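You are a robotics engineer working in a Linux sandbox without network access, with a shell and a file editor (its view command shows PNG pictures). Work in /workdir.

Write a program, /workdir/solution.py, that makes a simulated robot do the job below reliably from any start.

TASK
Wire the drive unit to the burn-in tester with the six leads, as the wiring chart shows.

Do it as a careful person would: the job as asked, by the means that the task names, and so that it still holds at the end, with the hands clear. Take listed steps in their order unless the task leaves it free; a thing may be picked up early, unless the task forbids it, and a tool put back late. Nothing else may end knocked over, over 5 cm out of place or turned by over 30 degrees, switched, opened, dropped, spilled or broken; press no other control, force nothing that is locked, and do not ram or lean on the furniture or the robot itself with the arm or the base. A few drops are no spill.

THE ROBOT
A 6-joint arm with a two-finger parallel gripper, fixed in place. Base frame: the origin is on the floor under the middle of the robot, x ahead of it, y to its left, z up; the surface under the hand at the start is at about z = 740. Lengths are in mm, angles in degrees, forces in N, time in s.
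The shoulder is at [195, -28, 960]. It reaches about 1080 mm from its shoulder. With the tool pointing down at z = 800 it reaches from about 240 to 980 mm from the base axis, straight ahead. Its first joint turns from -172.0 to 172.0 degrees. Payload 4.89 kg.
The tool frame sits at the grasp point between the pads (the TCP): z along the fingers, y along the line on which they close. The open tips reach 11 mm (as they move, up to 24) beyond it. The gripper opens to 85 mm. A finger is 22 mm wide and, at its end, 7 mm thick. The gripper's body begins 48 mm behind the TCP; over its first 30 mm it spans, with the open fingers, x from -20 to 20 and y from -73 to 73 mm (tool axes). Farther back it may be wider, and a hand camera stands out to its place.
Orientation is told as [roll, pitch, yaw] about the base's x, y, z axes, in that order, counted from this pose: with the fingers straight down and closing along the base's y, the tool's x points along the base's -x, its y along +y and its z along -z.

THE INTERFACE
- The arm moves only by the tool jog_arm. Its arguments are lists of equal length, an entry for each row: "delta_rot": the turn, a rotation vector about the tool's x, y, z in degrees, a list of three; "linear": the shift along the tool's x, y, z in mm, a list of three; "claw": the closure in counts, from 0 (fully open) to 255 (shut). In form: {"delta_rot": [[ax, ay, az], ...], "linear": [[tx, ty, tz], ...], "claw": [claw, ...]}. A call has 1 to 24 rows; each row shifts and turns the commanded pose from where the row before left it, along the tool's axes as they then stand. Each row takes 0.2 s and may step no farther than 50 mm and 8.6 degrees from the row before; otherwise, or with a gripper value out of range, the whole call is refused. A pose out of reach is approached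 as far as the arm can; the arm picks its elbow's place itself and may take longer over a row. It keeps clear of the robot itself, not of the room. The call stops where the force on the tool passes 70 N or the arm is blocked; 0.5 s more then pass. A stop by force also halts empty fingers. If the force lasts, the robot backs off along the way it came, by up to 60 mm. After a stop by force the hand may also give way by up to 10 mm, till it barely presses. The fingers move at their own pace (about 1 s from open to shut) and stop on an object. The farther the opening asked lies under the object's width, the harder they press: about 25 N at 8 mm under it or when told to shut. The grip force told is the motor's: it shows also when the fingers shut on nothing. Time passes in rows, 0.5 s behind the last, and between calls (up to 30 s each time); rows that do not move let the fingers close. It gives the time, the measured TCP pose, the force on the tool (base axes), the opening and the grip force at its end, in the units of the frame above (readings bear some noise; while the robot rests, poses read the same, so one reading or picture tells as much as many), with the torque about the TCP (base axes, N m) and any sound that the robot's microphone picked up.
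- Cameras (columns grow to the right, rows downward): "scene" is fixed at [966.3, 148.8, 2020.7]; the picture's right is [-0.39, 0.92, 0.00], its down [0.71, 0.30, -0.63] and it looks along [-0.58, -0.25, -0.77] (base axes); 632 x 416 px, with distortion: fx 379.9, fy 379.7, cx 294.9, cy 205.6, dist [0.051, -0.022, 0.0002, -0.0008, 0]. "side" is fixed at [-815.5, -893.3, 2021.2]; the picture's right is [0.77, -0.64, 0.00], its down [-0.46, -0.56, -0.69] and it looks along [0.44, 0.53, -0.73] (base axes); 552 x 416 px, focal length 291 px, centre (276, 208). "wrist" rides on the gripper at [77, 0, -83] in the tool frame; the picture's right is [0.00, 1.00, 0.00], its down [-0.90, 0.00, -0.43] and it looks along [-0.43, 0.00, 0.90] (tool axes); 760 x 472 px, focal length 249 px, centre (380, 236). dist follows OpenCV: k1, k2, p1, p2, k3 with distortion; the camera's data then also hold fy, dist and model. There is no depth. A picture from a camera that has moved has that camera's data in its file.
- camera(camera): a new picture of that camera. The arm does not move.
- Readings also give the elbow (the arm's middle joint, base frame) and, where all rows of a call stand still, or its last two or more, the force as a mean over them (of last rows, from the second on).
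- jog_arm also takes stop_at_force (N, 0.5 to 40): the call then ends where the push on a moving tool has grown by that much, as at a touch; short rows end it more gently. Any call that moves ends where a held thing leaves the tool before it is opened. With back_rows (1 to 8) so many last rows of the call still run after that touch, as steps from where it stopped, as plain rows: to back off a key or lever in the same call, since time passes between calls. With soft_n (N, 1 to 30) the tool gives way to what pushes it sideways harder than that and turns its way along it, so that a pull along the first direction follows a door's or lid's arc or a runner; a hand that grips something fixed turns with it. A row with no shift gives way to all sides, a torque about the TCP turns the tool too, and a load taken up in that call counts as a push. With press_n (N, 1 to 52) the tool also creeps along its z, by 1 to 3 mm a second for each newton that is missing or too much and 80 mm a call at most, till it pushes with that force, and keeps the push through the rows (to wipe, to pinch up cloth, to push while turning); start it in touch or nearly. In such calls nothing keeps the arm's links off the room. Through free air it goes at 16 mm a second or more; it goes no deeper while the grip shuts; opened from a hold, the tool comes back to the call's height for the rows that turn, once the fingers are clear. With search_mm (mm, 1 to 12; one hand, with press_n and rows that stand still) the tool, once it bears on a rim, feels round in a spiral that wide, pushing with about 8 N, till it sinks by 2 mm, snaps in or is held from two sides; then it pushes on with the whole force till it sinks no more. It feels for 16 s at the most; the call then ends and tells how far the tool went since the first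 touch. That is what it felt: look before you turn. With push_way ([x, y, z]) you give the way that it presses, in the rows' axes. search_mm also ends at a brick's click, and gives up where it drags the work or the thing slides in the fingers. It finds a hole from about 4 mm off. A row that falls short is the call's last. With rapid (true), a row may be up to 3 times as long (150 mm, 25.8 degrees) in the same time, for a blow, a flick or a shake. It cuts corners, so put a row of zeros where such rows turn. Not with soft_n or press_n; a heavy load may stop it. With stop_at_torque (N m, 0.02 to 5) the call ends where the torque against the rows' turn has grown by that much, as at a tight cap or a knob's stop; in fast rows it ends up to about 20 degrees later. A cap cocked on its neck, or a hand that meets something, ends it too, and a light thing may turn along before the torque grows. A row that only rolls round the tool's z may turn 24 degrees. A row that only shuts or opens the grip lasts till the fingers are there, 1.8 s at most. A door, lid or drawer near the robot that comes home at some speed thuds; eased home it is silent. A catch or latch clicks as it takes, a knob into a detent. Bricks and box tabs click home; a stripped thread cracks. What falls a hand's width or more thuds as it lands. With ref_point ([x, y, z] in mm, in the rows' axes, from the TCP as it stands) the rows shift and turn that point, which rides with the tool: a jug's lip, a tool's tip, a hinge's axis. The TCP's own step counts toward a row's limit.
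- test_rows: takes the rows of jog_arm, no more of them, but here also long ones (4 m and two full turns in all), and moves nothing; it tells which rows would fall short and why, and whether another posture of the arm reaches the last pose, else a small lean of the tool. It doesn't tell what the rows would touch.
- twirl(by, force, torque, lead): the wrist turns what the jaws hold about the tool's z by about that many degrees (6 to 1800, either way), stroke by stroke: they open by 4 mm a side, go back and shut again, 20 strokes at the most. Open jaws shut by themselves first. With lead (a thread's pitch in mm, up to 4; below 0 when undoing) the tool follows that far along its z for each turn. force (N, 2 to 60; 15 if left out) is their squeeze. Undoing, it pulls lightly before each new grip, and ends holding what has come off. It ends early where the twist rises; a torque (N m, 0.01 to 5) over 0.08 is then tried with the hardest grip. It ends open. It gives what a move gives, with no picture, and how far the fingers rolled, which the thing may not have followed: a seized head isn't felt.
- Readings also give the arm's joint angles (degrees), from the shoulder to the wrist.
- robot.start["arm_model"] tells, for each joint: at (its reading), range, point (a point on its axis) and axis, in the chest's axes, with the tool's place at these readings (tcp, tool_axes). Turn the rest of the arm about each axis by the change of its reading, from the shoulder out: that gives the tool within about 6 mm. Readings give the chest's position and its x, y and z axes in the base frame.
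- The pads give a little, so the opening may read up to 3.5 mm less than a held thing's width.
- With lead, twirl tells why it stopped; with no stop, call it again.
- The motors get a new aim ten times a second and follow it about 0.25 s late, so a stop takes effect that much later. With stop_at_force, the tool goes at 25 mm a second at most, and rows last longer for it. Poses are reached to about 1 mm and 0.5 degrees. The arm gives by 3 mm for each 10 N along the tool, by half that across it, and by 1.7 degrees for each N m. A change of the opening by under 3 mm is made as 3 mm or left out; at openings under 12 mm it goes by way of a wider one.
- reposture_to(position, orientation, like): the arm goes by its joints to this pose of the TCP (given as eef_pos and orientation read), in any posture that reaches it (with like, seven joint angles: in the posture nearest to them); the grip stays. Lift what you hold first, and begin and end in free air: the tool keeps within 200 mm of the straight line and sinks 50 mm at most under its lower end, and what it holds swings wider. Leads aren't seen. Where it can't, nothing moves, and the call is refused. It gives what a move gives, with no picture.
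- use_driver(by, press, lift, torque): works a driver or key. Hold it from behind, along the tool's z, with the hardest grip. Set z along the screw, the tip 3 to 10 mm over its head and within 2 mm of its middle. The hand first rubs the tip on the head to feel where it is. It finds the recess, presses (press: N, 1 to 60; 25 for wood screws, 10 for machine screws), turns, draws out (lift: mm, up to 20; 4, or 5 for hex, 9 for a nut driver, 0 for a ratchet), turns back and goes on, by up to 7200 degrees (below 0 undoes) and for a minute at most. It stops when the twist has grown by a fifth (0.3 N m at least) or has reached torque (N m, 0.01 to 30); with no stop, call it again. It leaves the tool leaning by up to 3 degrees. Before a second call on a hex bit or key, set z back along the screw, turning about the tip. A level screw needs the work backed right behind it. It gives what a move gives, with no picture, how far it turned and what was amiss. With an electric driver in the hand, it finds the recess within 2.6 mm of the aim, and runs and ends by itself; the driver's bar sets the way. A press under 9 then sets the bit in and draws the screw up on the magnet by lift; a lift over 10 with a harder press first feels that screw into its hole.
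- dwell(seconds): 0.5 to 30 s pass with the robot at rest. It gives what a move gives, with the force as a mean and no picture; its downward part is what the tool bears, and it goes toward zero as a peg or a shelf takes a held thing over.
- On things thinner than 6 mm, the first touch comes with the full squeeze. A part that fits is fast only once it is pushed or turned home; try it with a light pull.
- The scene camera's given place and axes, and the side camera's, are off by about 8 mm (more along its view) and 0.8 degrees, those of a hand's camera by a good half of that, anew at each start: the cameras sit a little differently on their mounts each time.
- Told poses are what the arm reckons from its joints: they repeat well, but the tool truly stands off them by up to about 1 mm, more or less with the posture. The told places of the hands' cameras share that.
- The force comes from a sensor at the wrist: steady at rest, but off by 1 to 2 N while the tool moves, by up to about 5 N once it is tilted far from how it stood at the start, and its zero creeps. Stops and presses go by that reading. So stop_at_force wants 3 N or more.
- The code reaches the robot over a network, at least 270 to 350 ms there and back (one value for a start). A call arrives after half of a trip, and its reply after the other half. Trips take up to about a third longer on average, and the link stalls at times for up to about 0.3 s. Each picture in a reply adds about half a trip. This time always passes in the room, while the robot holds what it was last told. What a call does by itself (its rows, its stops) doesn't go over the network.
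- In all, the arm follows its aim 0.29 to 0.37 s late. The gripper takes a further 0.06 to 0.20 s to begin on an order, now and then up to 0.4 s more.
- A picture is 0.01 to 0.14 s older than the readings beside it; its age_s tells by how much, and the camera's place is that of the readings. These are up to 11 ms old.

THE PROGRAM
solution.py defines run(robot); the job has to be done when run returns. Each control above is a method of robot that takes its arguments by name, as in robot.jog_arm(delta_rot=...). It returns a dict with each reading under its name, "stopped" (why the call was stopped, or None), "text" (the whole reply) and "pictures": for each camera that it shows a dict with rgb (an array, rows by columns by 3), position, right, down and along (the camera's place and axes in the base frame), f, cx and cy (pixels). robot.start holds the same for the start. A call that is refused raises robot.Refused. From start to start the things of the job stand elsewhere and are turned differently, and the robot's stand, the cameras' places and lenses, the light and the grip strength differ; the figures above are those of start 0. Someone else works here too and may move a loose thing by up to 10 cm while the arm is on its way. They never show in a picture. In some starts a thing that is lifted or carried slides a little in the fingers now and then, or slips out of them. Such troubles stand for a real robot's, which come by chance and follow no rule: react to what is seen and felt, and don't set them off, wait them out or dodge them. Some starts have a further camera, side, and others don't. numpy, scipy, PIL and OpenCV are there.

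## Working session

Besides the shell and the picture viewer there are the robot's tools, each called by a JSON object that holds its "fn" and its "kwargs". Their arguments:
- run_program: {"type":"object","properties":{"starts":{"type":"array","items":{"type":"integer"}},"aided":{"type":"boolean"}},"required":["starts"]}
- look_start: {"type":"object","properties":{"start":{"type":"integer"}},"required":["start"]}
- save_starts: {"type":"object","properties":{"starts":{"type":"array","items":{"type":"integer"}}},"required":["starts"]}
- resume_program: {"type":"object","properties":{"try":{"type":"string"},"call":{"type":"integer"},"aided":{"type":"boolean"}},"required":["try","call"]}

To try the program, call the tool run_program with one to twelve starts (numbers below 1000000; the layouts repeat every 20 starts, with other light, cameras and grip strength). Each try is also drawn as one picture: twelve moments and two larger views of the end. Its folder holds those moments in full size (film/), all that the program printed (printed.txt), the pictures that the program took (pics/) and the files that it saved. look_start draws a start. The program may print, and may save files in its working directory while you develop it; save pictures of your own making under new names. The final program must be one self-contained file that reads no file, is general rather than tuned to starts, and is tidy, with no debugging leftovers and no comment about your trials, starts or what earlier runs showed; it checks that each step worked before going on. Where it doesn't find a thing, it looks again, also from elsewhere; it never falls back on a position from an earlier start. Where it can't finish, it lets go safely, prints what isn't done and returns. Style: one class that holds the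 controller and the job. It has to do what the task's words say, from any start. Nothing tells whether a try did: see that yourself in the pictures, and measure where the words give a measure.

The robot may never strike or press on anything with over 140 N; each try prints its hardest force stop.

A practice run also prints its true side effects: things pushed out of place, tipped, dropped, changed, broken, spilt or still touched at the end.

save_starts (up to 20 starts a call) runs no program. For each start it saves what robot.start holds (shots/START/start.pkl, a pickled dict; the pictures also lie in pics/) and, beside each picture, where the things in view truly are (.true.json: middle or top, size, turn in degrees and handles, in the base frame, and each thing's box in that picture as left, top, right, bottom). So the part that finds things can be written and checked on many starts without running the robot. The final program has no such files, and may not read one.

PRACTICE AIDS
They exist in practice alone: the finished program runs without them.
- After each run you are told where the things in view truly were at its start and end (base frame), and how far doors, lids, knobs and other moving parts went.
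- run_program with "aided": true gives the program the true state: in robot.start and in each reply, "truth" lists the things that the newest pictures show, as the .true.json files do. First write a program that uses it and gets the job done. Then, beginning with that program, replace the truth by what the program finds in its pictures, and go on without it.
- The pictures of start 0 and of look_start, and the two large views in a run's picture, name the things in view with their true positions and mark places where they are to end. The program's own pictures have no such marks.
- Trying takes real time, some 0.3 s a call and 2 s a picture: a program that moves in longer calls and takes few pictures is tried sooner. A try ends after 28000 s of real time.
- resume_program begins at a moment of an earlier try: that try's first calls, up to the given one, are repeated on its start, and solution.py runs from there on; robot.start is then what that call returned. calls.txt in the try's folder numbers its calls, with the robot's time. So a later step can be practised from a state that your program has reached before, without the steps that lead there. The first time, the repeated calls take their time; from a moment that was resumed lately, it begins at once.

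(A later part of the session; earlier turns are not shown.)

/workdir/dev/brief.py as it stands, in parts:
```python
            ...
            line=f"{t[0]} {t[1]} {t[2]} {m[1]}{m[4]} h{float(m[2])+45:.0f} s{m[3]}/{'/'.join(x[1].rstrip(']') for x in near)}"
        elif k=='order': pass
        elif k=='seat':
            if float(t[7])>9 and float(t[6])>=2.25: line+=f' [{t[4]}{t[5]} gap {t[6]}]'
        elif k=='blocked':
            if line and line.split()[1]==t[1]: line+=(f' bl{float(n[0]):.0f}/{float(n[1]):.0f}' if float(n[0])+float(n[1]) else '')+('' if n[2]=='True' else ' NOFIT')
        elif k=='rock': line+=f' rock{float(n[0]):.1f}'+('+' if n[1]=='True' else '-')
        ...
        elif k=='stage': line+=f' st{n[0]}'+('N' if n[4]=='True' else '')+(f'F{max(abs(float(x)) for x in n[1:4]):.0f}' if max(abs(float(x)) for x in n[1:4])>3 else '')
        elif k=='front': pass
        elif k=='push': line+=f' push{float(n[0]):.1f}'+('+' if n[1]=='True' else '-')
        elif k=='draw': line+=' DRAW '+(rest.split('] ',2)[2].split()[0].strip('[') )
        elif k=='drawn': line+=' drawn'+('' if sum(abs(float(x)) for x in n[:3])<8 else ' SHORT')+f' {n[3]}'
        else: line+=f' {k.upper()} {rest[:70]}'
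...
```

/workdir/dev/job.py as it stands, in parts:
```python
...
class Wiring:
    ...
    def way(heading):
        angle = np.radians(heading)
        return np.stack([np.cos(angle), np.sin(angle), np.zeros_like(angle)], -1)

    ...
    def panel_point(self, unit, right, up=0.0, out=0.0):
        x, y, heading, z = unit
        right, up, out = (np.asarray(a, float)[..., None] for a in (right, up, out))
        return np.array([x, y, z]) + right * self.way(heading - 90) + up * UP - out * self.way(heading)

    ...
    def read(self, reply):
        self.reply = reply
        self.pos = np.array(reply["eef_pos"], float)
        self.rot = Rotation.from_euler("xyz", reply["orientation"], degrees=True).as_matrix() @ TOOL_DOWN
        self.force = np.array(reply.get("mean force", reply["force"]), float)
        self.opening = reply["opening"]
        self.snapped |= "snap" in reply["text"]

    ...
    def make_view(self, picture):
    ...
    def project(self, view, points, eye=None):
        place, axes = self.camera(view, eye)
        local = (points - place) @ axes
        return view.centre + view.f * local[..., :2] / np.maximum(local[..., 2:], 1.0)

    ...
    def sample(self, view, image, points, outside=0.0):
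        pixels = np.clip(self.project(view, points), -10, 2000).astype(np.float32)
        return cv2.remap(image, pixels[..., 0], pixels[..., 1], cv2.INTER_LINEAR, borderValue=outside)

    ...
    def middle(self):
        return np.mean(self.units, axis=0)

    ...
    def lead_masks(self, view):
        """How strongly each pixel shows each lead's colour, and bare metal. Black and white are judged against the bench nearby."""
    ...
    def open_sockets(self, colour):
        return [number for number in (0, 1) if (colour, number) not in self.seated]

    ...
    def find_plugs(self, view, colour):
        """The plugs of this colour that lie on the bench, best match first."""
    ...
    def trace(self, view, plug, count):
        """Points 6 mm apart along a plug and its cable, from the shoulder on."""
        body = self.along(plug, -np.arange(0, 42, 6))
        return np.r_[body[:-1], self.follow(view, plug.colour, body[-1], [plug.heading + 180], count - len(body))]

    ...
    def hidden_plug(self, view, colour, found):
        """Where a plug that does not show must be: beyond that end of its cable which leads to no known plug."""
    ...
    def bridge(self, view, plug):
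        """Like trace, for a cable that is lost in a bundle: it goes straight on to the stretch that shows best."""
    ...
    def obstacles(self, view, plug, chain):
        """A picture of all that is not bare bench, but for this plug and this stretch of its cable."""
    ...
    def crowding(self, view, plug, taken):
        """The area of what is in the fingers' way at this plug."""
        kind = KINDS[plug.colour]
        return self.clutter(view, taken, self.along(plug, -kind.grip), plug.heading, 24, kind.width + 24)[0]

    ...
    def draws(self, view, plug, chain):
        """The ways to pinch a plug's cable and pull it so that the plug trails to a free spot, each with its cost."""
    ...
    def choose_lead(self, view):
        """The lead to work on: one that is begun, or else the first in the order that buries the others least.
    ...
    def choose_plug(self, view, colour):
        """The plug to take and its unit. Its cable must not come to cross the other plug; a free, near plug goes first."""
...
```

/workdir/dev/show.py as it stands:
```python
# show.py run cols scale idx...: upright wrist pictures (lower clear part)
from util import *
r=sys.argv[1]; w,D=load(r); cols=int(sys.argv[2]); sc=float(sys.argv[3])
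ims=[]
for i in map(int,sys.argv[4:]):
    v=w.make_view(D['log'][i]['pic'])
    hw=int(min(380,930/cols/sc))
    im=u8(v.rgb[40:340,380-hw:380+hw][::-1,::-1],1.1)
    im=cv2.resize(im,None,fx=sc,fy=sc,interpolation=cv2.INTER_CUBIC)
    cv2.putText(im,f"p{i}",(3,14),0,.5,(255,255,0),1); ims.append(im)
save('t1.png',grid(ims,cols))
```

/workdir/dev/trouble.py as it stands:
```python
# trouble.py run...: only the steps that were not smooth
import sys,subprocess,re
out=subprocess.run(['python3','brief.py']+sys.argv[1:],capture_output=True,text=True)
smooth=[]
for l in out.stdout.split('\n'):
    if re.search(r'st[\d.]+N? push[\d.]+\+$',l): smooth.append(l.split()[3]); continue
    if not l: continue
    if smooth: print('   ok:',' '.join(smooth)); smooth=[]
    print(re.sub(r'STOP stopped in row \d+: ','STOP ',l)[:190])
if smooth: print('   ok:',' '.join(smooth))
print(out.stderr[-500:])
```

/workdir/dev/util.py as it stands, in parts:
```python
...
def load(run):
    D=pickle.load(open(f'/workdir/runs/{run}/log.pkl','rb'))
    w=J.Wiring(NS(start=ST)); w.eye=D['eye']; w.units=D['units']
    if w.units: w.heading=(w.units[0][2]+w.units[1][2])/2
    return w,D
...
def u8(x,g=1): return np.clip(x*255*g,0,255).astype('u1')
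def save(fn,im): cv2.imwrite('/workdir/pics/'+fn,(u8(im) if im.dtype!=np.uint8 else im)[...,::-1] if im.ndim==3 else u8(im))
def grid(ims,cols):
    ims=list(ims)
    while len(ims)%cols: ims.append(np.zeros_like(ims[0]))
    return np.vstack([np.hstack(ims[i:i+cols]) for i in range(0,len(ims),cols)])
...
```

```bash
cd /workdir/dev && cat > t3.py <<'E'
from util import *
J.Wiring.note=lambda s,*a: print(' '.join(x[:3] for x in a[1]),end=' ') if a[0]=='order' else None
ims=[]
for r,i in [(f'015_start{s}',8) for s in (136,138,119,111,112,115,117,102)]+[('015_start115',20),('015_start115',32),('015_start117',32),('015_start117',50)]:
    w,D=load(r); w.seated=set(D['log'][i].get('seated',())); w.plan=D['plan']
    w.edge=w.middle[:2]@w.way(w.heading)[:2]-350
    v=w.make_view(D['log'][i]['pic'])
    v.masks=w.lead_masks(v)
    w.loose=P={c:w.find_plugs(v,c) for c in J.KINDS if w.open_sockets(c)}
    print(r,i,end=': '); t=time.time()
    c=w.choose_lead(v); n=w.choose_plug(v,c)[1]; print('->',c,n,round(time.time()-t,1))
    R,O=np.meshgrid(np.arange(-390,390,1.6),np.arange(-10,330,1.6))
    im=u8(w.sample(v,v.rgb,w.panel_point(w.middle,R,-34,O)),1.1).copy()
    cv2.putText(im,f"{r[9:]} p{i} {c}{n}",(5,200),0,.5,(0,0,0),1); ims.append(im)
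save('seq.png',grid(ims,4))
E
python3 t3.py
cat > t7.py <<'E'
from util import *
J.Wiring.note=lambda s,*a: None
ims=[]
def px(w,v,P): return np.round((np.array([610-1,290-1])-w.project(v,P))*1.0*8).astype(np.int32)
cases=[('015_start117',88,'red'),('015_start117',102,'red'),('015_start117',194,'white'),('015_start115',52,'yellow'),('015_start115',153,'yellow'),('015_start111',72,'blue'),('015_start111',86,'blue'),('015_start102',101,'yellow')]
if len(sys.argv)>1: cases=[(a.split(':')[0],int(a.split(':')[1]),a.split(':')[2]) for a in sys.argv[1:]]
for r,i,c in cases:
    w,D=load(r); w.plan=D['plan']; w.edge=w.middle[:2]@w.way(w.heading)[:2]-350; w.seated=set(D['log'][i]['seated'])
    v=w.make_view(D['log'][i]['pic']); v.masks=w.lead_masks(v)
    t=time.time()
    P=w.find_plugs(v,c)
    h=w.hidden_plug(v,c,P) if len(P)<len(w.open_sockets(c)) else None
    p=h or max(P,key=lambda p:w.crowding(v,p,w.obstacles(v,p,w.trace(v,p,11))))
    im=cv2.resize(u8(v.rgb[0:290,150:610])[::-1,::-1],None,fx=1.0,fy=1.0)
    res=[]
    for ch,col in ((w.bridge(v,p),(0,255,255)),(w.trace(v,p,52),(255,0,255))):
        pl=min(w.draws(v,p,ch),key=lambda o:o.cost,default=None); res.append((len(ch),pl and round(pl.cost,1)))
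        if len(ch):
            for q in px(w,v,ch): cv2.circle(im,tuple(q),6,col,-1,shift=3)
        if pl:
            a,b=px(w,v,np.array([pl.pinch,pl.end])); cv2.arrowedLine(im,tuple(a),tuple(b),col,2,shift=3)
    print(r,i,c,[round(q.score,2) for q in P],h is not None,res,round(time.time()-t,1))
    ims.append(im)
save('t1.png',grid(ims,4))
E
python3 t7.py
```

```text
015_start136 8: gre red bla blu whi yel -> green 1 1.1
015_start138 8: red gre blu yel bla whi -> red 1 1.2
015_start119 8: gre yel red bla blu whi -> green 1 1.2
015_start111 8: red gre yel bla blu whi -> red 1 1.2
015_start112 8: gre red bla blu whi yel -> green 1 1.2
015_start115 8: gre yel bla blu red whi -> green 1 1.3
015_start117 8: gre yel red bla blu whi -> green 1 1.3
015_start102 8: red gre yel bla blu whi -> red 1 1.3
015_start115 20: yel bla blu red whi -> yellow 1 0.9
015_start115 32: red yel blu whi -> red 0 0.8
015_start117 32: yel red bla whi -> yellow 1 0.8
015_start117 50: red bla whi -> red 0 0.6
015_start117 88 red [0.55] False [(61, np.float64(47.2)), (31, np.float64(44.1))] 2.3
015_start117 102 red [0.51] False [(64, np.float64(47.9)), (11, np.float64(85.7))] 2.4
015_start117 194 white [] True [(64, np.float64(19.5)), (52, np.float64(21.5))] 4.4
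015_start115 52 yellow [0.65, 0.63] False [(64, np.float64(10.2)), (52, np.float64(13.3))] 3.9
015_start115 153 yellow [0.85] False [(64, np.float64(29.1)), (27, np.float64(23.6))] 3.2
015_start111 72 blue [0.81] False [(41, np.float64(4.4)), (52, np.float64(4.1))] 3.9
015_start111 86 blue [0.84] False [(37, np.float64(18.1)), (25, np.float64(30.6))] 3.2
015_start102 101 yellow [0.67, 0.66] False [(64, np.float64(7.8)), (52, np.float64(6.5))] 4.2
```

View /workdir/pics/seq.png

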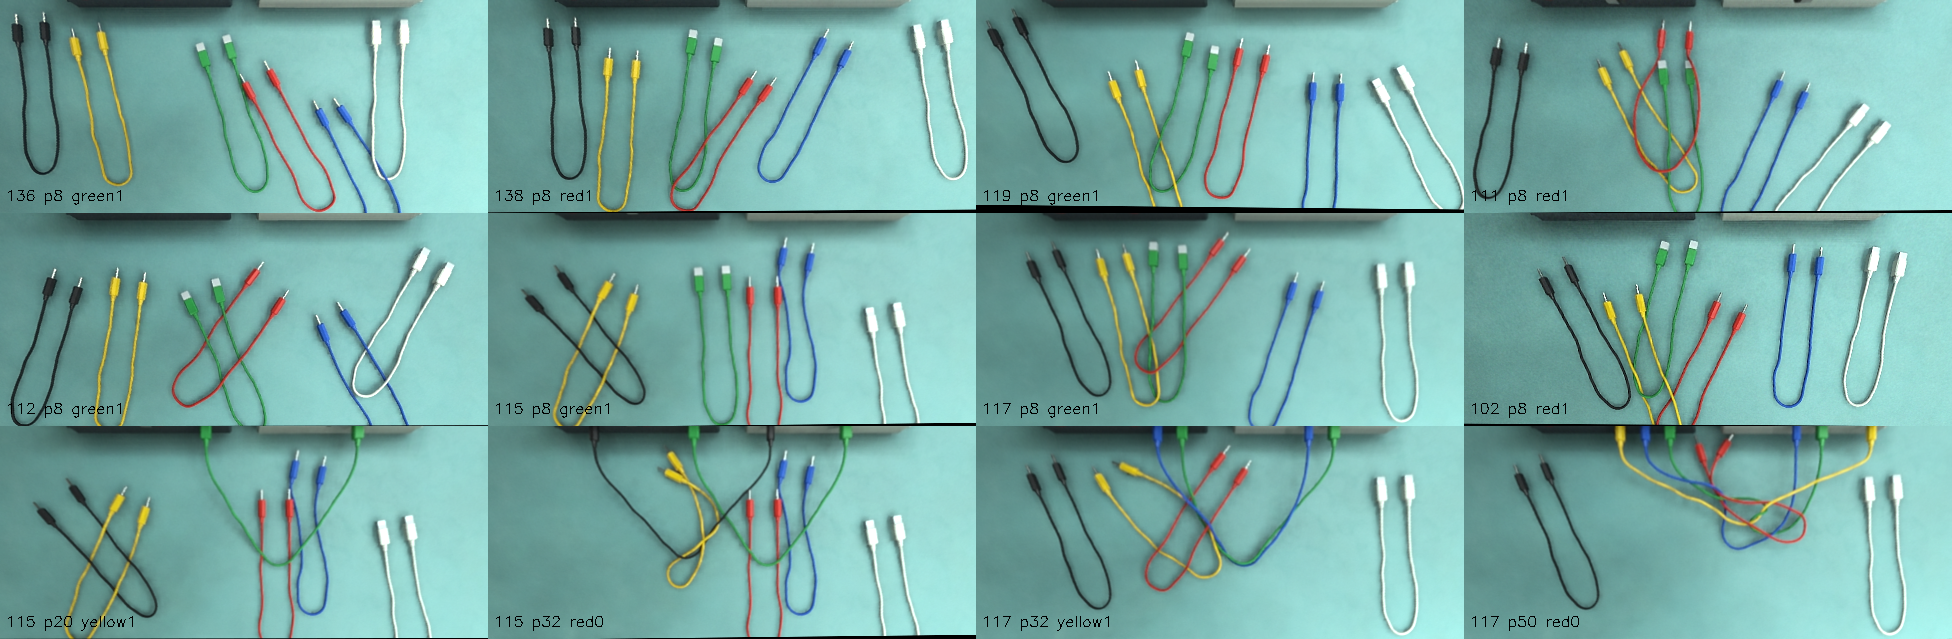

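View /workdir/pics/t1.png

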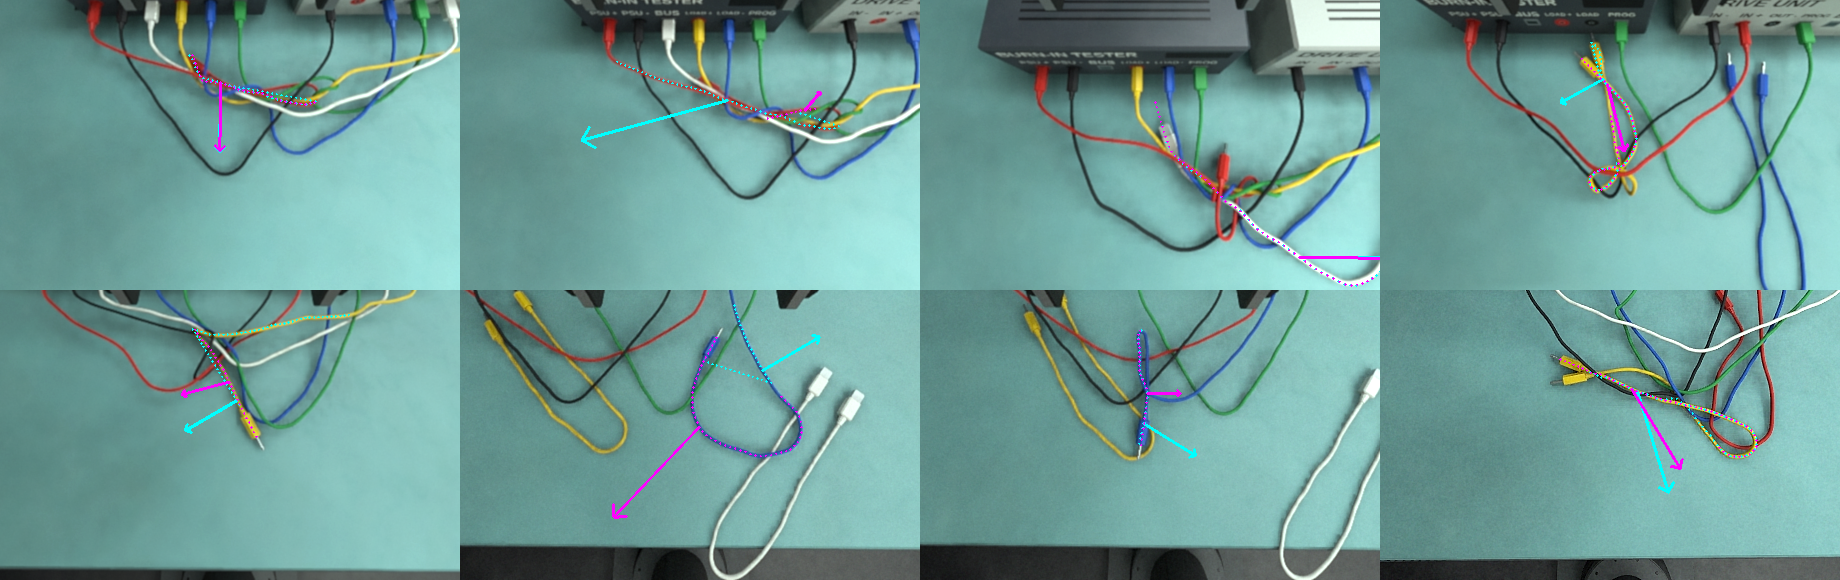

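```bash
cd /workdir/dev && python3 - <<'E'
s=open('brief.py').read()
s=s.replace("        elif k=='front': pass\n","        elif k=='front': pass\n        elif k=='carry': line+=(' N' if n[0]=='True' else '')+(' U' if n[1]=='True' else '')\n        elif k=='snag': line+=' SNAG'+('(left)' if 'left' in rest else '')+'['+' '.join(f'{float(x):.0f}' for x in n[-6:])+']'\n")
s=s.replace("        elif k=='order': pass\n","        elif k=='order': pass\n        elif k=='lay': line+=' LAY'\n        elif k=='home': line+=f' HOME{t[4]}{t[5]}:{t[6]}'\n        elif k=='search': line+=f' SEARCH{t[4]}'+('+' if t[5]=='True' else '-')\n")
open('brief.py','w').write(s)
s=open('trouble.py').read()
s=s.replace("r'st[\\d.]+N? push[\\d.]+\\+$',l)","r'g[\\d.]+H?( N)?( U)? st[\\d.]+N? push[\\d.]+\\+$',l)")
open('trouble.py','w').write(s)
E
cat job.py tail.py > ../solution.py; cp job.py job_016.py; python3 -m pyflakes ../solution.py
```

```text
python3.13: No module named pyflakes
```

{"fn": "run_program", "kwargs": {"starts": [215,217,202,211,205,209,213,214]}}

```text
start 215: the program ran to its end; ended at 896 s after 416 calls; force stops 0; side effects: none; picture: runs/016_start215/film.png
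truly, at the start (base frame, mm): red test lead middle [267.0, -339.0, 742.0]; red test plug middle [381.0, -420.0, 746.0], turned -134.0 degrees; red test plug middle [350.0, -451.0, 746.0], turned -134.0 degrees; black test lead middle [476.0, -181.0, 745.0]; black test plug middle [618.0, -162.0, 746.0], turned -93.0 degrees; black test plug middle [608.0, -224.0, 746.0], turned -100.0 degrees; white test lead middle [88.0, -463.0, 742.0]; white test plug middle [212.0, -523.0, 745.0], turned -125.0 degrees; white test plug middle [187.0, -559.0, 745.0], turned -125.0 degrees; yellow test lead middle [475.0, -145.0, 744.0]; yellow test plug middle [547.0, -266.0, 746.0], turned -163.0 degrees; yellow test plug middle [504.0, -281.0, 746.0], turned -153.0 degrees; blue test lead middle [270.0, -420.0, 742.0]; blue test plug middle [387.0, -502.0, 746.0], turned -146.0 degrees; blue test plug middle [350.0, -526.0, 746.0], turned -147.0 degrees; green test lead middle [333.0, -301.0, 742.0]
truly, at the end (base frame, mm): red test lead middle [457.0, -355.0, 761.0]; red test plug middle [412.0, -541.0, 780.0], turned -135.0 degrees; black test lead middle [469.0, -382.0, 766.0]; black test plug middle [438.0, -515.0, 780.0], turned -136.0 degrees; white test lead middle [400.0, -427.0, 765.0]; white test plug middle [591.0, -361.0, 780.0], turned -135.0 degrees; white test plug middle [335.0, -617.0, 780.0], turned -135.0 degrees; yellow test lead middle [379.0, -453.0, 765.0]; yellow test plug middle [566.0, -387.0, 780.0], turned -135.0 degrees; yellow test plug middle [310.0, -642.0, 780.0], turned -135.0 degrees; blue test lead middle [368.0, -427.0, 756.0]; blue test plug middle [541.0, -412.0, 780.0], turned -135.0 degrees; blue test plug middle [387.0, -566.0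, 780.0], turned -135.0 degrees; green test lead middle [355.0, -432.0, 758.0]; green test plug middle [515.0, -437.0, 780.0], turned -135.0 degrees; green test plug middle [361.0, -591.0, 780.0], turned -135.0 degrees
12 seated

start 217: the program ran to its end; ended at 1340 s after 620 calls; force stops 0; side effects: none; picture: runs/016_start217/film.png
truly, at the start (base frame, mm): red test lead middle [590.0, -355.0, 744.0]; red test plug middle [631.0, -488.0, 746.0], turned -172.0 degrees; red test plug middle [588.0, -494.0, 746.0], turned -171.0 degrees; black test lead middle [684.0, -220.0, 742.0]; black test plug middle [820.0, -252.0, 746.0], turned -112.0 degrees; black test plug middle [803.0, -293.0, 746.0], turned -112.0 degrees; white test lead middle [295.0, -560.0, 742.0]; white test plug middle [413.0, -633.0, 745.0], turned -131.0 degrees; white test plug middle [384.0, -666.0, 745.0], turned -131.0 degrees; yellow test lead middle [614.0, -279.0, 744.0]; yellow test plug middle [720.0, -368.0, 746.0], turned -118.0 degrees; blue test lead middle [418.0, -410.0, 742.0]; blue test plug middle [500.0, -523.0, 746.0], turned -153.0 degrees; blue test plug middle [461.0, -543.0, 746.0], turned -153.0 degrees; green test lead middle [580.0, -318.0, 746.0]; green test plug middle [694.0, -401.0, 746.0], turned -137.0 degrees
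truly, at the end (base frame, mm): red test lead middle [623.0, -409.0, 768.0]; red test plug middle [589.0, -576.0, 780.0], turned -135.0 degrees; black test lead middle [623.0, -375.0, 760.0]; black test plug middle [614.0, -551.0, 780.0], turned -135.0 degrees; white test lead middle [580.0, -459.0, 771.0]; white test plug middle [768.0, -396.0, 780.0], turned -134.0 degrees; white test plug middle [512.0, -652.0, 780.0], turned -135.0 degrees; yellow test lead middle [558.0, -491.0, 764.0]; yellow test plug middle [743.0, -422.0, 780.0], turned -135.0 degrees; yellow test plug middle [487.0, -678.0, 780.0], turned -136.0 degrees; blue test lead middle [550.0, -455.0, 772.0]; blue test plug middle [718.0, -448.0, 780.0], turned -135.0 degrees; blue test plug middle [563.0, -602.0, 780.0], turned -135.0 degrees; green test lead middle [538.0, -497.0, 766.0]; green test plug middle [691.0, -473.0, 780.0], turned -132.0 degrees; green test plug middle [537.0, -627.0, 780.0], turned -135.0 degrees
12 seated

start 202: the program ran to its end; ended at 3988 s after 1854 calls; force stops 0; side effects: none; picture: runs/016_start202/film.png
truly, at the start (base frame, mm): red test lead middle [308.0, -341.0, 743.0]; red test plug middle [375.0, -463.0, 746.0], turned -159.0 degrees; red test plug middle [334.0, -479.0, 746.0], turned -160.0 degrees; black test lead middle [458.0, -273.0, 742.0]; black test plug middle [595.0, -297.0, 746.0], turned -109.0 degrees; black test plug middle [581.0, -338.0, 746.0], turned -109.0 degrees; white test lead middle [155.0, -591.0, 742.0]; white test plug middle [250.0, -692.0, 745.0], turned -146.0 degrees; white test plug middle [213.0, -717.0, 745.0], turned -146.0 degrees; yellow test lead middle [359.0, -302.0,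 745.0]; yellow test plug middle [497.0, -341.0, 746.0], turned -115.0 degrees; yellow test plug middle [469.0, -385.0, 746.0], turned -122.0 degrees; blue test lead middle [239.0, -508.0, 742.0]; blue test plug middle [342.0, -603.0, 746.0], turned -142.0 degrees; blue test plug middle [307.0, -630.0, 746.0], turned -142.0 degrees; green test lead middle [406.0, -362.0, 743.0]
truly, at the end (base frame, mm): red test lead middle [455.0, -425.0, 758.0]; red test plug middle [412.0, -612.0, 780.0], turned -135.0 degrees; black test lead middle [451.0, -412.0, 759.0]; black test plug middle [438.0, -586.0, 780.0], turned -135.0 degrees; white test lead middle [402.0, -498.0, 766.0]; white test plug middle [591.0, -431.0, 780.0], turned -135.0 degrees; white test plug middle [335.0, -687.0, 780.0], turned -136.0 degrees; yellow test lead middle [402.0, -532.0, 776.0]; yellow test plug middle [566.0, -457.0, 780.0], turned 45.0 degrees; yellow test plug middle [310.0, -713.0, 780.0], turned -136.0 degrees; blue test lead middle [379.0, -480.0, 757.0]; blue test plug middle [541.0, -483.0, 780.0], turned -135.0 degrees; blue test plug middle [387.0, -637.0, 780.0], turned -135.0 degrees; green test lead middle [353.0, -497.0, 755.0]; green test plug middle [514.0, -508.0, 780.0], turned -134.0 degrees; green test plug middle [360.0, -662.0, 780.0], turned -135.0 degrees
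12 seated

start 211: the program ran to its end; ended at 750 s after 349 calls; force stops 0; side effects: none; picture: runs/016_start211/film.png
truly, at the start (base frame, mm): red test lead middle [439.0, -276.0, 750.0]; red test plug middle [538.0, -362.0, 746.0], turned -141.0 degrees; red test plug middle [504.0, -391.0, 746.0], turned -140.0 degrees; black test lead middle [608.0, -54.0, 742.0]; black test plug middle [704.0, -156.0, 746.0], turned -146.0 degrees; black test plug middle [668.0, -180.0, 746.0], turned -146.0 degrees; white test lead middle [188.0, -358.0, 742.0]; white test plug middle [224.0, -492.0, 745.0], turned -174.0 degrees; white test plug middle [181.0, -496.0, 745.0], turned -174.0 degrees; yellow test lead middle [427.0, -235.0, 742.0]; yellow test plug middle [561.0, -252.0, 746.0], turned -112.0 degrees; yellow test plug middle [556.0, -295.0, 746.0], turned -111.0 degrees; blue test lead middle [278.0, -316.0, 742.0]; blue test plug middle [348.0, -437.0, 746.0], turned -159.0 degrees; blue test plug middle [307.0, -453.0, 746.0], turned -159.0 degrees; green test lead middle [373.0, -246.0, 744.0]
truly, at the end (base frame, mm): red test lead middle [490.0, -325.0, 766.0]; red test plug middle [678.0, -275.0, 780.0], turned -135.0 degrees; red test plug middle [448.0, -506.0, 780.0], turned -135.0 degrees; black test lead middle [477.0, -307.0, 762.0]; black test plug middle [653.0, -301.0, 780.0], turned -135.0 degrees; black test plug middle [473.0, -480.0, 780.0], turned -135.0 degrees; white test lead middle [436.0, -391.0, 772.0]; white test plug middle [626.0, -325.0, 780.0], turned -135.0 degrees; white test plug middle [370.0, -581.0, 780.0], turned -135.0 degrees; yellow test lead middle [410.0, -417.0, 766.0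]; yellow test plug middle [602.0, -352.0, 780.0], turned -135.0 degrees; yellow test plug middle [346.0, -607.0, 780.0], turned -135.0 degrees; blue test lead middle [406.0, -376.0, 759.0]; blue test plug middle [576.0, -377.0, 780.0], turned -135.0 degrees; blue test plug middle [422.0, -531.0, 780.0], turned -135.0 degrees; green test lead middle [391.0, -388.0, 756.0]
12 seated

start 205: the program ran to its end; ended at 1081 s after 505 calls; force stops 0; side effects: none; picture: runs/016_start205/film.png
truly, at the start (base frame, mm): red test lead middle [231.0, -450.0, 742.0]; red test plug middle [361.0, -502.0, 746.0], turned -121.0 degrees; red test plug middle [338.0, -540.0, 746.0], turned -121.0 degrees; black test lead middle [547.0, -218.0, 742.0]; black test plug middle [680.0, -268.0, 746.0], turned -121.0 degrees; black test plug middle [654.0, -303.0, 746.0], turned -119.0 degrees; white test lead middle [156.0, -480.0, 742.0]; white test plug middle [266.0, -563.0, 745.0], turned -136.0 degrees; white test plug middle [235.0, -594.0, 745.0], turned -136.0 degrees; yellow test lead middle [500.0, -230.0, 744.0]; yellow test plug middle [600.0, -324.0, 746.0], turned -138.0 degrees; yellow test plug middle [580.0, -345.0, 746.0], turned -139.0 degrees; blue test lead middle [222.0, -551.0, 743.0]; blue test plug middle [337.0, -629.0, 746.0], turned -137.0 degrees; blue test plug middle [305.0, -659.0, 746.0], turned -137.0 degrees; green test lead middle [318.0, -390.0, 742.0]
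truly, at the end (base frame, mm): red test lead middle [455.0, -424.0, 761.0]; red test plug middle [643.0, -381.0, 780.0], turned -135.0 degrees; red test plug middle [412.0, -612.0, 780.0], turned -135.0 degrees; black test lead middle [442.0, -414.0, 757.0]; black test plug middle [617.0, -407.0, 780.0], turned -135.0 degrees; black test plug middle [438.0, -586.0, 780.0], turned -135.0 degrees; white test lead middle [411.0, -510.0, 774.0]; white test plug middle [335.0, -687.0, 780.0], turned -136.0 degrees; white test plug middle [591.0, -431.0, 780.0], turned -135.0 degrees; yellow test lead middle [381.0, -522.0, 770.0]; yellow test plug middle [566.0, -458.0, 780.0], turned -135.0 degrees; yellow test plug middle [310.0, -713.0, 780.0], turned -135.0 degrees; blue test lead middle [374.0, -474.0, 758.0]; blue test plug middle [541.0, -483.0, 780.0], turned -135.0 degrees; blue test plug middle [387.0, -637.0, 780.0], turned -135.0 degrees; green test lead middle [352.0, -497.0, 756.0]
12 seated

start 209: the program ran to its end; ended at 1020 s after 481 calls; force stops 0; side effects: none; picture: runs/016_start209/film.png
truly, at the start (base frame, mm): red test lead middle [315.0, -382.0, 742.0]; red test plug middle [421.0, -473.0, 746.0], turned -140.0 degrees; red test plug middle [387.0, -502.0, 746.0], turned -140.0 degrees; black test lead middle [580.0, -266.0, 742.0]; black test plug middle [692.0, -349.0, 746.0], turned -135.0 degrees; black test plug middle [661.0, -380.0, 746.0], turned -135.0 degrees; white test lead middle [157.0, -528.0, 744.0]; white test plug middle [226.0, -656.0, 745.0], turned -157.0 degrees; white test plug middle [174.0, -659.0, 745.0], turned -156.0 degrees; yellow test lead middle [445.0, -339.0, 744.0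]; yellow test plug middle [561.0, -413.0, 746.0], turned -133.0 degrees; yellow test plug middle [530.0, -452.0, 746.0], turned -139.0 degrees; blue test lead middle [178.0, -513.0, 744.0]; blue test plug middle [311.0, -569.0, 746.0], turned -117.0 degrees; blue test plug middle [284.0, -594.0, 746.0], turned -119.0 degrees; green test lead middle [474.0, -384.0, 744.0]
truly, at the end (base frame, mm): red test lead middle [488.0, -462.0, 762.0]; red test plug middle [447.0, -647.0, 780.0], turned -135.0 degrees; black test lead middle [478.0, -448.0, 759.0]; black test plug middle [473.0, -622.0, 780.0], turned -135.0 degrees; white test lead middle [452.0, -548.0, 783.0]; white test plug middle [370.0, -722.0, 780.0], turned 45.0 degrees; yellow test lead middle [428.0, -574.0, 768.0]; yellow test plug middle [602.0, -493.0, 780.0], turned 46.0 degrees; yellow test plug middle [346.0, -749.0, 780.0], turned 45.0 degrees; blue test lead middle [448.0, -531.0, 779.0]; blue test plug middle [576.0, -518.0, 780.0], turned -135.0 degrees; blue test plug middle [422.0, -672.0, 780.0], turned -136.0 degrees; green test lead middle [388.0, -530.0, 757.0]; green test plug middle [550.0, -543.0, 780.0], turned -135.0 degrees; green test plug middle [396.0, -697.0, 780.0], turned -135.0 degrees; wiring chart middle [672.0, -771.0, 915.0], turned -137.0 degrees
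12 seated

start 213: the program ran to its end; ended at 1118 s after 489 calls; force stops 0; side effects: none; picture: runs/016_start213/film.png
truly, at the start (base frame, mm): red test lead middle [333.0, -384.0, 742.0]; red test plug middle [436.0, -479.0, 746.0], turned -142.0 degrees; red test plug middle [401.0, -506.0, 746.0], turned -142.0 degrees; black test lead middle [660.0, -161.0, 742.0]; black test plug middle [776.0, -238.0, 746.0], turned -133.0 degrees; black test plug middle [746.0, -270.0, 746.0], turned -133.0 degrees; white test lead middle [176.0, -448.0, 745.0]; white test plug middle [239.0, -570.0, 746.0], turned -157.0 degrees; white test plug middle [198.0, -585.0, 746.0], turned -167.0 degrees; yellow test lead middle [535.0, -239.0, 742.0]; yellow test plug middle [640.0, -331.0, 746.0], turned -140.0 degrees; yellow test plug middle [606.0, -359.0, 746.0], turned -140.0 degrees; blue test lead middle [234.0, -496.0, 743.0]; blue test plug middle [352.0, -572.0, 746.0], turned -134.0 degrees; blue test plug middle [322.0, -604.0, 746.0], turned -131.0 degrees; green test lead middle [410.0, -304.0, 742.0]
truly, at the end (base frame, mm): red test lead middle [490.0, -391.0, 761.0]; red test plug middle [678.0, -346.0, 780.0], turned -135.0 degrees; red test plug middle [448.0, -576.0, 780.0], turned -135.0 degrees; black test lead middle [477.0, -377.0, 762.0]; black test plug middle [653.0, -371.0, 780.0], turned -135.0 degrees; black test plug middle [473.0, -551.0, 780.0], turned -135.0 degrees; white test lead middle [438.0, -462.0, 769.0]; white test plug middle [627.0, -396.0, 780.0], turned -135.0 degrees; white test plug middle [370.0, -652.0, 780.0], turned -135.0 degrees; yellow test lead middle [409.0, -488.0, 765.0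]; yellow test plug middle [602.0, -422.0, 780.0], turned -135.0 degrees; yellow test plug middle [346.0, -678.0, 780.0], turned -135.0 degrees; blue test lead middle [415.0, -432.0, 758.0]; blue test plug middle [576.0, -448.0, 780.0], turned -135.0 degrees; blue test plug middle [422.0, -602.0, 780.0], turned -135.0 degrees; green test lead middle [398.0, -454.0, 756.0]
12 seated

start 214: the program ran to its end; ended at 1140 s after 525 calls; force stops 0; side effects: none; picture: runs/016_start214/film.png
truly, at the start (base frame, mm): red test lead middle [242.0, -486.0, 745.0]; red test plug middle [379.0, -508.0, 746.0], turned -110.0 degrees; red test plug middle [367.0, -550.0, 746.0], turned -108.0 degrees; black test lead middle [411.0, -224.0, 742.0]; black test plug middle [528.0, -300.0, 746.0], turned -130.0 degrees; black test plug middle [496.0, -334.0, 746.0], turned -129.0 degrees; white test lead middle [154.0, -474.0, 743.0]; white test plug middle [221.0, -599.0, 745.0], turned -161.0 degrees; white test plug middle [178.0, -608.0, 745.0], turned -162.0 degrees; yellow test lead middle [485.0, -256.0, 744.0]; yellow test plug middle [616.0, -281.0, 746.0], turned -120.0 degrees; yellow test plug middle [600.0, -353.0, 746.0], turned -121.0 degrees; blue test lead middle [248.0, -493.0, 744.0]; blue test plug middle [334.0, -605.0, 746.0], turned -150.0 degrees; blue test plug middle [294.0, -623.0, 746.0], turned -151.0 degrees; green test lead middle [356.0, -320.0, 742.0]
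truly, at the end (base frame, mm): red test lead middle [455.0, -425.0, 762.0]; red test plug middle [412.0, -612.0, 780.0], turned -135.0 degrees; black test lead middle [443.0, -411.0, 762.0]; black test plug middle [438.0, -586.0, 780.0], turned -135.0 degrees; white test lead middle [401.0, -495.0, 767.0]; white test plug middle [335.0, -687.0, 780.0], turned -135.0 degrees; yellow test lead middle [373.0, -522.0, 766.0]; yellow test plug middle [566.0, -458.0, 780.0], turned -135.0 degrees; yellow test plug middle [310.0, -713.0, 780.0], turned -135.0 degrees; blue test lead middle [395.0, -489.0, 762.0]; blue test plug middle [387.0, -637.0, 780.0], turned -135.0 degrees; blue test plug middle [541.0, -483.0, 780.0], turned -135.0 degrees; green test lead middle [350.0, -499.0, 755.0]; green test plug middle [515.0, -508.0, 780.0], turned -135.0 degrees; green test plug middle [360.0, -662.0, 780.0], turned -135.0 degrees; wiring chart middle [639.0, -729.0, 915.0], turned -133.0 degrees
12 seated
```

```bash
cd /workdir/dev; python3 trouble.py 016_start202 | cut -c1-175
```

```text
== 016_start202
   ok: red1 red0 black1
193s p27 c91 black0 h45 s0.00/ DRAW 8.9 PINCH 2.90 drawn 2.90
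   ok: black0
295s p39 c137 green1 h13 s0.64/0.75/0.74 bl232/232 DRAW 4.47 PINCH 3.20 drawn 3.20
338s p45 c158 green1 h67 s0.67/0.77/0.77 bl212/212 DRAW 8.7 PINCH 3.20 drawn 3.20
393s p51 c180 green0 h87 s0.74/0.84 bl24/24 dn4.2 g14.1H LAY
439s p57 c202 green0 h36 s0.83/0.89 g14.1 U st14.1 push6.9- rock11.6+
   ok: green1 blue0
596s p75 c275 blue1 h-47 s0.80/0.89 NOFIT DRAW 27.1 dn3.2 PINCH 0.00
637s p81 c293 blue1 h-47 s0.80/0.89 NOFIT DRAW 24.9 PINCH 3.20 SNAG[97 -24 0 4 -2 -0] drawn SHORT 3.20
683s p87 c314 blue1 h-49 s0.80/0.89 NOFIT DRAW 37.9 dn4.1 PINCH 0.00
719s p93 c332 blue1 h-51 s0.80/0.89 NOFIT DRAW 23.7 dn3.2 PINCH 3.20 SNAG[98 -26 4 2 -2 -0] drawn SHORT 2.90
762s p99 c353 blue1 h-55 s0.78/0.89 NOFIT DRAW 37.7 dn2.5 PINCH 1.10 drawn 1.10
812s p105 c375 blue1 h-44 s0.00/ DRAW 7.2 PINCH 3.20 drawn 3.20
856s p111 c396 blue1 h-73 s0.55/0.68 bl170/118 DRAW 2.31 PINCH 3.20 drawn 3.20
   ok: blue1
952s p123 c441 yellow1 h71 s0.80/0.80 bl150/133 DRAW 19.6 PINCH 2.90 drawn 2.90
998s p129 c462 yellow1 h89 s0.79/0.90 bl114/114 DRAW 16.2 PINCH 3.60 drawn 3.20
1053s p135 c485 yellow0 h54 s0.74/0.76 bl199/171 DRAW 5.3 PINCH 3.20 drawn 3.20
1103s p141 c507 yellow1 h67 s0.70/0.73 bl233/228 DRAW 3.48 PINCH 2.90 drawn 2.90
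1152s p147 c529 yellow0 h42 s0.87/0.90 g11.6 N st11.6 push9.7- rock12.5- rock17.1+
1212s p153 c555 yellow1 h-168 s0.00/ DRAW 4.97 PINCH 2.50 SNAG[-34 -36 -0 2 -4 -0] drawn SHORT 2.50 SNAG[8 -9 -47 2 -4 -2]
1265s p159 c581 yellow1 h-174 s0.00/ DRAW 5.1 PINCH 2.50 SNAG[-96 -96 -1 1 -3 -1] drawn SHORT 2.50
1307s p165 c602 yellow1 h-173 s0.00/ DRAW 5.4 PINCH 2.50 SNAG[-90 -89 -1 2 -3 -0] drawn SHORT 2.50
1348s p171 c623 yellow1 h-178 s0.00/ DRAW 5.9 PINCH 3.60 SNAG[-104 -105 0 2 -4 -1] drawn SHORT 3.60 HOMEyellow0:1.25
1408s p178 c653 yellow1 h180 s0.00/ DRAW 7.4 PINCH 2.50 SNAG[78 78 -0 4 -3 -1] drawn SHORT 2.50
1449s p184 c674 yellow1 h178 s0.00/ DRAW 7.6 PINCH 2.50 SNAG[139 81 -0 3 -2 -1] drawn SHORT 2.50
1489s p190 c695 yellow1 h177 s0.00/ DRAW 5.5 PINCH 2.50 SNAG[10 14 -1 6 -1 -1] drawn SHORT 2.50 SNAG[8 -6 -44 5 -2 -0] HOMEyellow0:1.50
1564s p197 c730 yellow1 h-161 s0.00/ DRAW 4.92 PINCH 2.50 SNAG[-10 -15 0 2 -5 -1] drawn SHORT 2.50 SNAG[7 -9 -42 2 -5 -2] HOMEyellow0:1.25
   ok: white0 white1
1749s p216 c813 yellow1 h-178 s0.00/ DRAW 5.0 PINCH 2.50 SNAG[-73 -74 0 1 -5 -0] drawn SHORT 2.50 SNAG[6 -8 -42 1 -3 -1] HOMEyellow0:1.25
1818s p223 c847 yellow1 h180 s0.00/ DRAW 5.1 PINCH 3.20 SNAG[-86 -86 1 2 -6 -0] drawn SHORT 3.20 SNAG[6 -7 -39 2 -4 -1]
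1867s p229 c872 yellow1 h176 s0.00/ DRAW 5.3 PINCH 2.50 SNAG[-85 -87 -1 1 -6 -1] drawn SHORT 2.50 HOMEyellow0:1.25
1928s p236 c902 yellow1 h165 s0.00/ DRAW 5.8 PINCH 2.50 SNAG[52 45 1 9 -4 -1] drawn SHORT 2.50 SNAG[10 -9 -55 5 -3 -2] HOMEyellow0:1.50
1998s p243 c937 yellow1 h170 s0.00/ DRAW 5.1 PINCH 2.50 SNAG[-36 -46 2 3 -9 -1] drawn SHORT 2.50 SNAG[8 -9 -50 3 -6 -2] HOMEyellow0:1.50
2069s p250 c972 yellow1 h172 s0.00/ DRAW 7.1 PINCH 2.50 drawn 2.50
2122s p256 c995 yellow0 h169 s0.00/ DRAW 5.0 PINCH 2.90 drawn 2.90
2173s p262 c1018 yellow1 h-14 s0.85/0.91 g11.6 U st11.6 push2.4- SEARCH10.9- rock17.9+
2243s p268 c1044 yellow0 h163 s0.00/ DRAW 5.1 PINCH 2.50 SNAG[37 36 0 6 -3 -1] drawn SHORT 2.90 SNAG[7 -6 -32 5 -3 -1]
2302s p274 c1070 yellow0 h168 s0.00/ DRAW 5.3 PINCH 2.50 SNAG[87 85 -1 4 -2 -1] drawn SHORT 2.50 HOMEyellow1:1.25
2369s p281 c1100 yellow0 h180 s0.00/ DRAW 6.2 PINCH 2.50 SNAG[-57 -57 0 2 -6 0] drawn SHORT 2.90 HOMEgreen1:1.25
2437s p288 c1131 yellow0 h176 s0.00/ DRAW 5.00 PINCH 2.50 SNAG[52 51 -0 4 -1 -1] drawn SHORT 2.90
2482s p294 c1152 yellow0 h172 s0.00/ DRAW 4.98 PINCH 2.50 SNAG[74 74 0 4 -1 -0] drawn SHORT 2.50
2527s p300 c1173 yellow0 h175 s0.00/ DRAW 5.6 PINCH 2.90 SNAG[-81 -140 0 2 -4 -0] drawn SHORT 2.90
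2570s p306 c1194 yellow0 h178 s0.00/ DRAW 6.2 PINCH 2.90 SNAG[-81 -140 0 2 -3 -1] drawn SHORT 2.90
2612s p312 c1215 yellow0 h180 s0.00/ DRAW 8.0 PINCH 2.90 SNAG[-67 -120 1 2 -3 -1] drawn SHORT 2.90 HOMEyellow1:1.25
2673s p319 c1245 yellow0 h178 s0.00/ DRAW 9.8 PINCH 2.90 drawn 2.90
2717s p325 c1266 yellow0 h177 s0.00/ DRAW 5.9 PINCH 2.50 SNAG[60 55 -1 7 -1 -1] drawn SHORT 2.50
2764s p331 c1288 yellow0 h-177 s0.00/ DRAW 7.7 PINCH 2.90 SNAG[-71 -125 -0 3 -4 -1] drawn SHORT 2.90 [yellow1 gap 3.25] HOMEyellow1:2.75
2825s p338 c1318 yellow0 h-178 s0.00/ DRAW 5.5 PINCH 2.50 drawn 2.50 SNAG[1 -2 -1 1 -4 -3]
2885s p344 c1344 yellow0 h179 s0.00/ DRAW 5.1 PINCH 2.50 drawn 2.50 SNAG[8 -6 -57 8 -2 -2] SNAG[10 -8 -37 6 -2 -2] SNAG[-1 1 -3 5 -0 -2] STOP None [-4.41 -18.2 2.81] [-0.30 0.
2973s p351 c1384 yellow0 h-170 s0.00/ DRAW 9.7 PINCH 2.50 SNAG[-65 -114 0 2 -2 -1] drawn SHORT 2.50 [yellow1 gap 3.75] HOMEyellow1:3.00
3037s p358 c1414 yellow0 h-175 s0.00/ DRAW 20.5 PINCH 2.50 drawn 2.50
3091s p364 c1436 yellow0 h161 s0.00/ DRAW 4.99 PINCH 2.50 drawn 2.50
3144s p370 c1458 yellow0 h158 s0.00/ DRAW 5.7 PINCH 2.50 SNAG[-76 -131 0 2 -2 -0] drawn SHORT 2.90 [yellow1 gap 2.50] HOMEyellow1:2.25
3207s p377 c1488 yellow0 h155 s0.00/ DRAW 6.5 PINCH 2.50 SNAG[-72 -127 -0 3 -3 -1] drawn SHORT 2.50
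3248s p383 c1509 yellow0 h156 s0.00/ DRAW 8.3 PINCH 2.50 SNAG[-65 -118 1 2 -3 -2] drawn SHORT 2.50
3289s p389 c1530 yellow0 h152 s0.00/ DRAW 5.6 PINCH 2.50 SNAG[7 9 -1 7 -0 -1] drawn SHORT 2.50 SNAG[7 -5 -37 5 0 -2] SNAG[5 -3 -9 5 0 -3] HOMEyellow1:1.25
3377s p396 c1569 yellow0 h170 s0.46/ DRAW 4.10 PINCH 2.50 SNAG[-7 -19 1 2 -3 -0] drawn SHORT 2.50 [yellow1 gap 3.25] HOMEyellow1:2.75
3445s p403 c1600 yellow0 h177 s0.00/ DRAW 6.3 PINCH 2.50 SNAG[-71 -75 -0 2 -5 -2] drawn SHORT 2.50
3489s p409 c1621 yellow0 h162 s0.00/ DRAW 5.5 PINCH 2.50 SNAG[-75 -78 0 2 -5 -1] drawn SHORT 2.50 SNAG[8 -8 -46 1 -3 -3]
3539s p415 c1646 yellow0 h165 s0.00/ DRAW 5.9 PINCH 2.50 SNAG[-85 -88 1 1 -6 -1] drawn SHORT 2.50 SNAG[7 -8 -43 1 -3 -2] HOMEyellow1:1.25
3609s p422 c1680 yellow0 h167 s0.00/ DRAW 5.1 PINCH 2.50 drawn SHORT 2.90 SNAG[-6 1 -26 5 0 -1] SNAG[7 -4 -34 4 0 -2]
3678s p428 c1710 yellow0 h-175 s0.00/ DRAW 5.3 PINCH 2.50 drawn 2.50 HOMEyellow1:1.25
3746s p435 c1741 yellow0 h152 s0.00/ DRAW 19.9 PINCH 2.50 SNAG[-66 -69 1 2 -4 -2] drawn SHORT 2.50
3789s p441 c1762 yellow0 h158 s0.00/ DRAW 6.8 PINCH 2.50 SNAG[-101 -102 1 1 -4 -2] drawn SHORT 2.50
3831s p447 c1783 yellow0 h158 s0.00/ DRAW 8.5 PINCH 2.50 drawn 2.50
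3875s p453 c1804 yellow0 h-156 s0.00/ DRAW 5.4 PINCH 2.90 drawn 2.90
3921s p459 c1826 yellow0 h-157 s0.87/0.89 g11.6 U st11.6 push2.4- SEARCH9.7- rock10.6- rock16.0- rock19.3+
```

```bash
cd /workdir/dev && python3 show.py 016_start202 3 0.85 20 26 32 74 122 152 154 261 267 269 287 458
```

```text
(no output)
```

View /workdir/pics/t1.png

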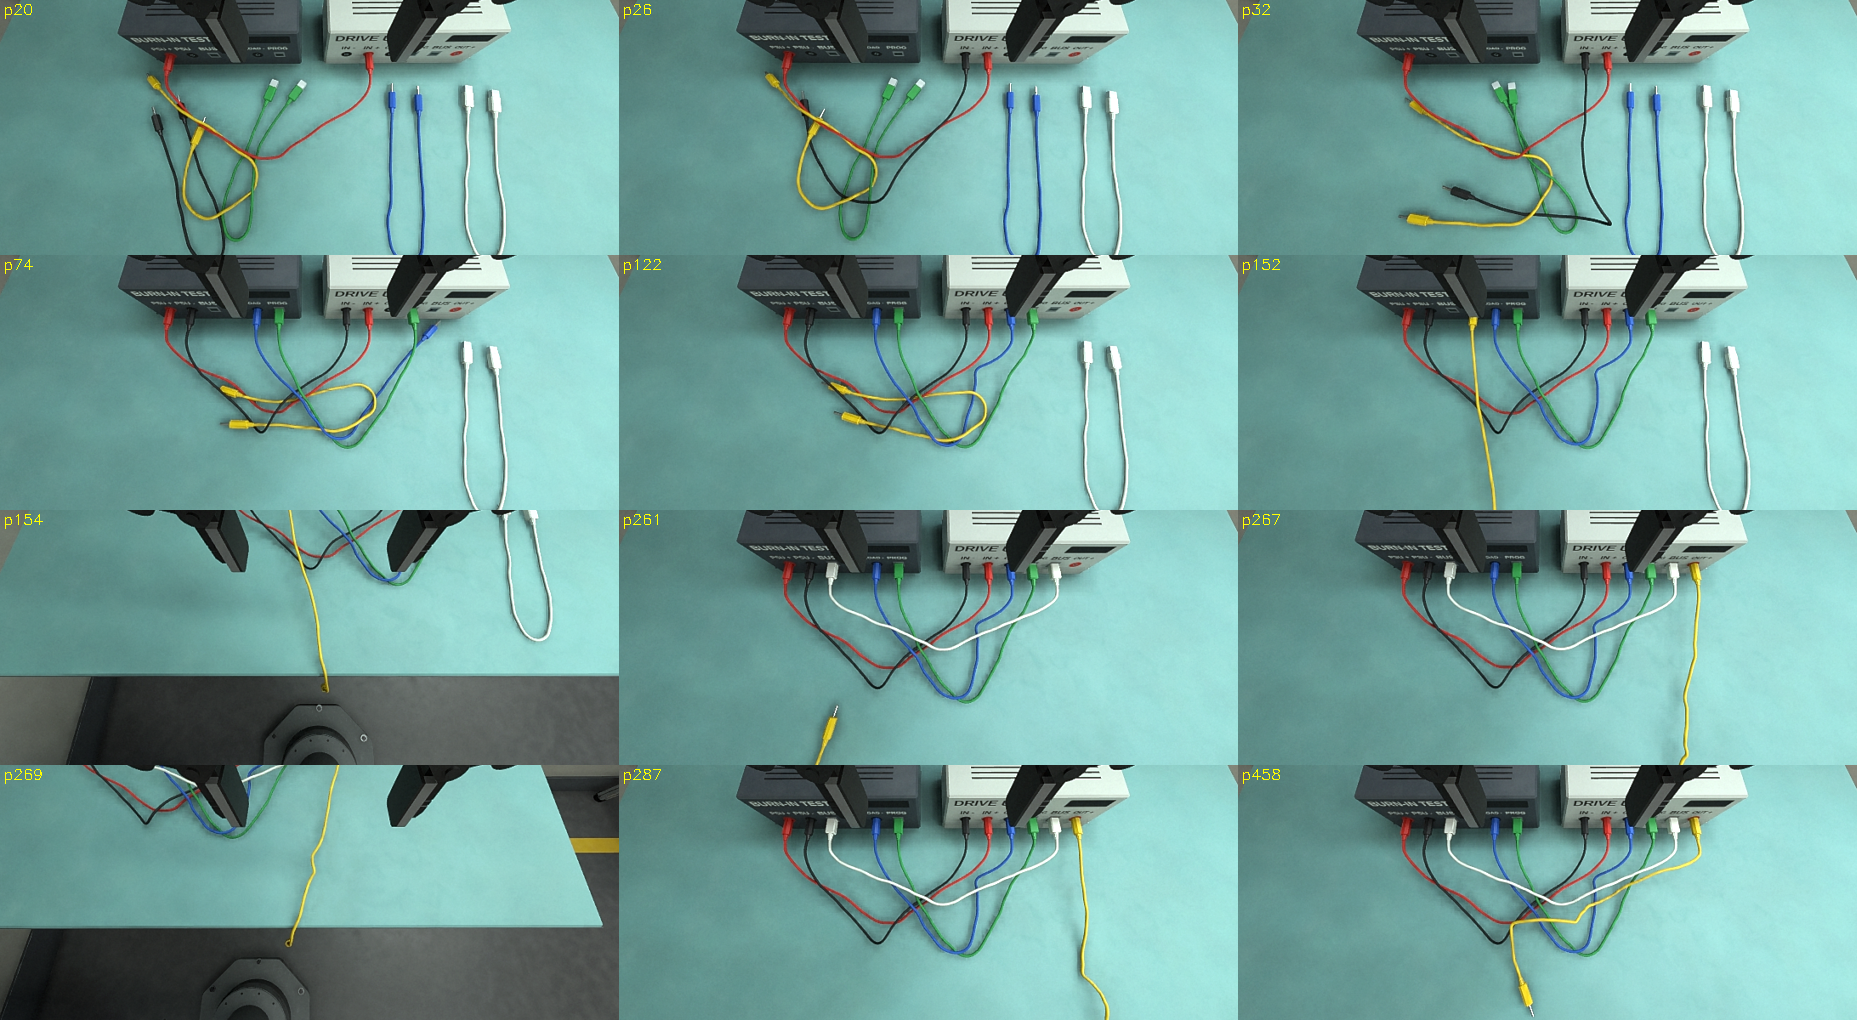

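```bash
cd /workdir/dev && python3 show.py 016_start202 3 0.85 124 130 136 142 146 147 149 150 151 251 257 260; grep " draw \[" ../runs/016_start202/notes.txt | sed -n 11,14p
```

```text
955s p124 c443 draw [yellow [512.1 -348.8 746.0] 27.0 0.80] [19.6 [362.8 -482.4 746.0] 49.5 [328.2 -502.4 746.0] 34.9]
1001s p130 c464 draw [yellow [474.7 -358.1 746.0] 43.0 0.90] [16.2 [277.9 -491.1 746.0] -84.5 [107.9 -491.1 746.0] -24.2]
1055s p136 c487 draw [yellow [359.2 -435.3 746.0] 10.0 0.76] [5.3 [241.9 -442.4 746.0] 2.50 [97.0 -481.2 746.0] 19.4]
1106s p142 c509 draw [yellow [355.6 -428.2 746.0] 22.0 0.73] [3.48 [243.8 -496.1 746.0] 50.5 [137.6 -467.6 746.0] -6.2]
```

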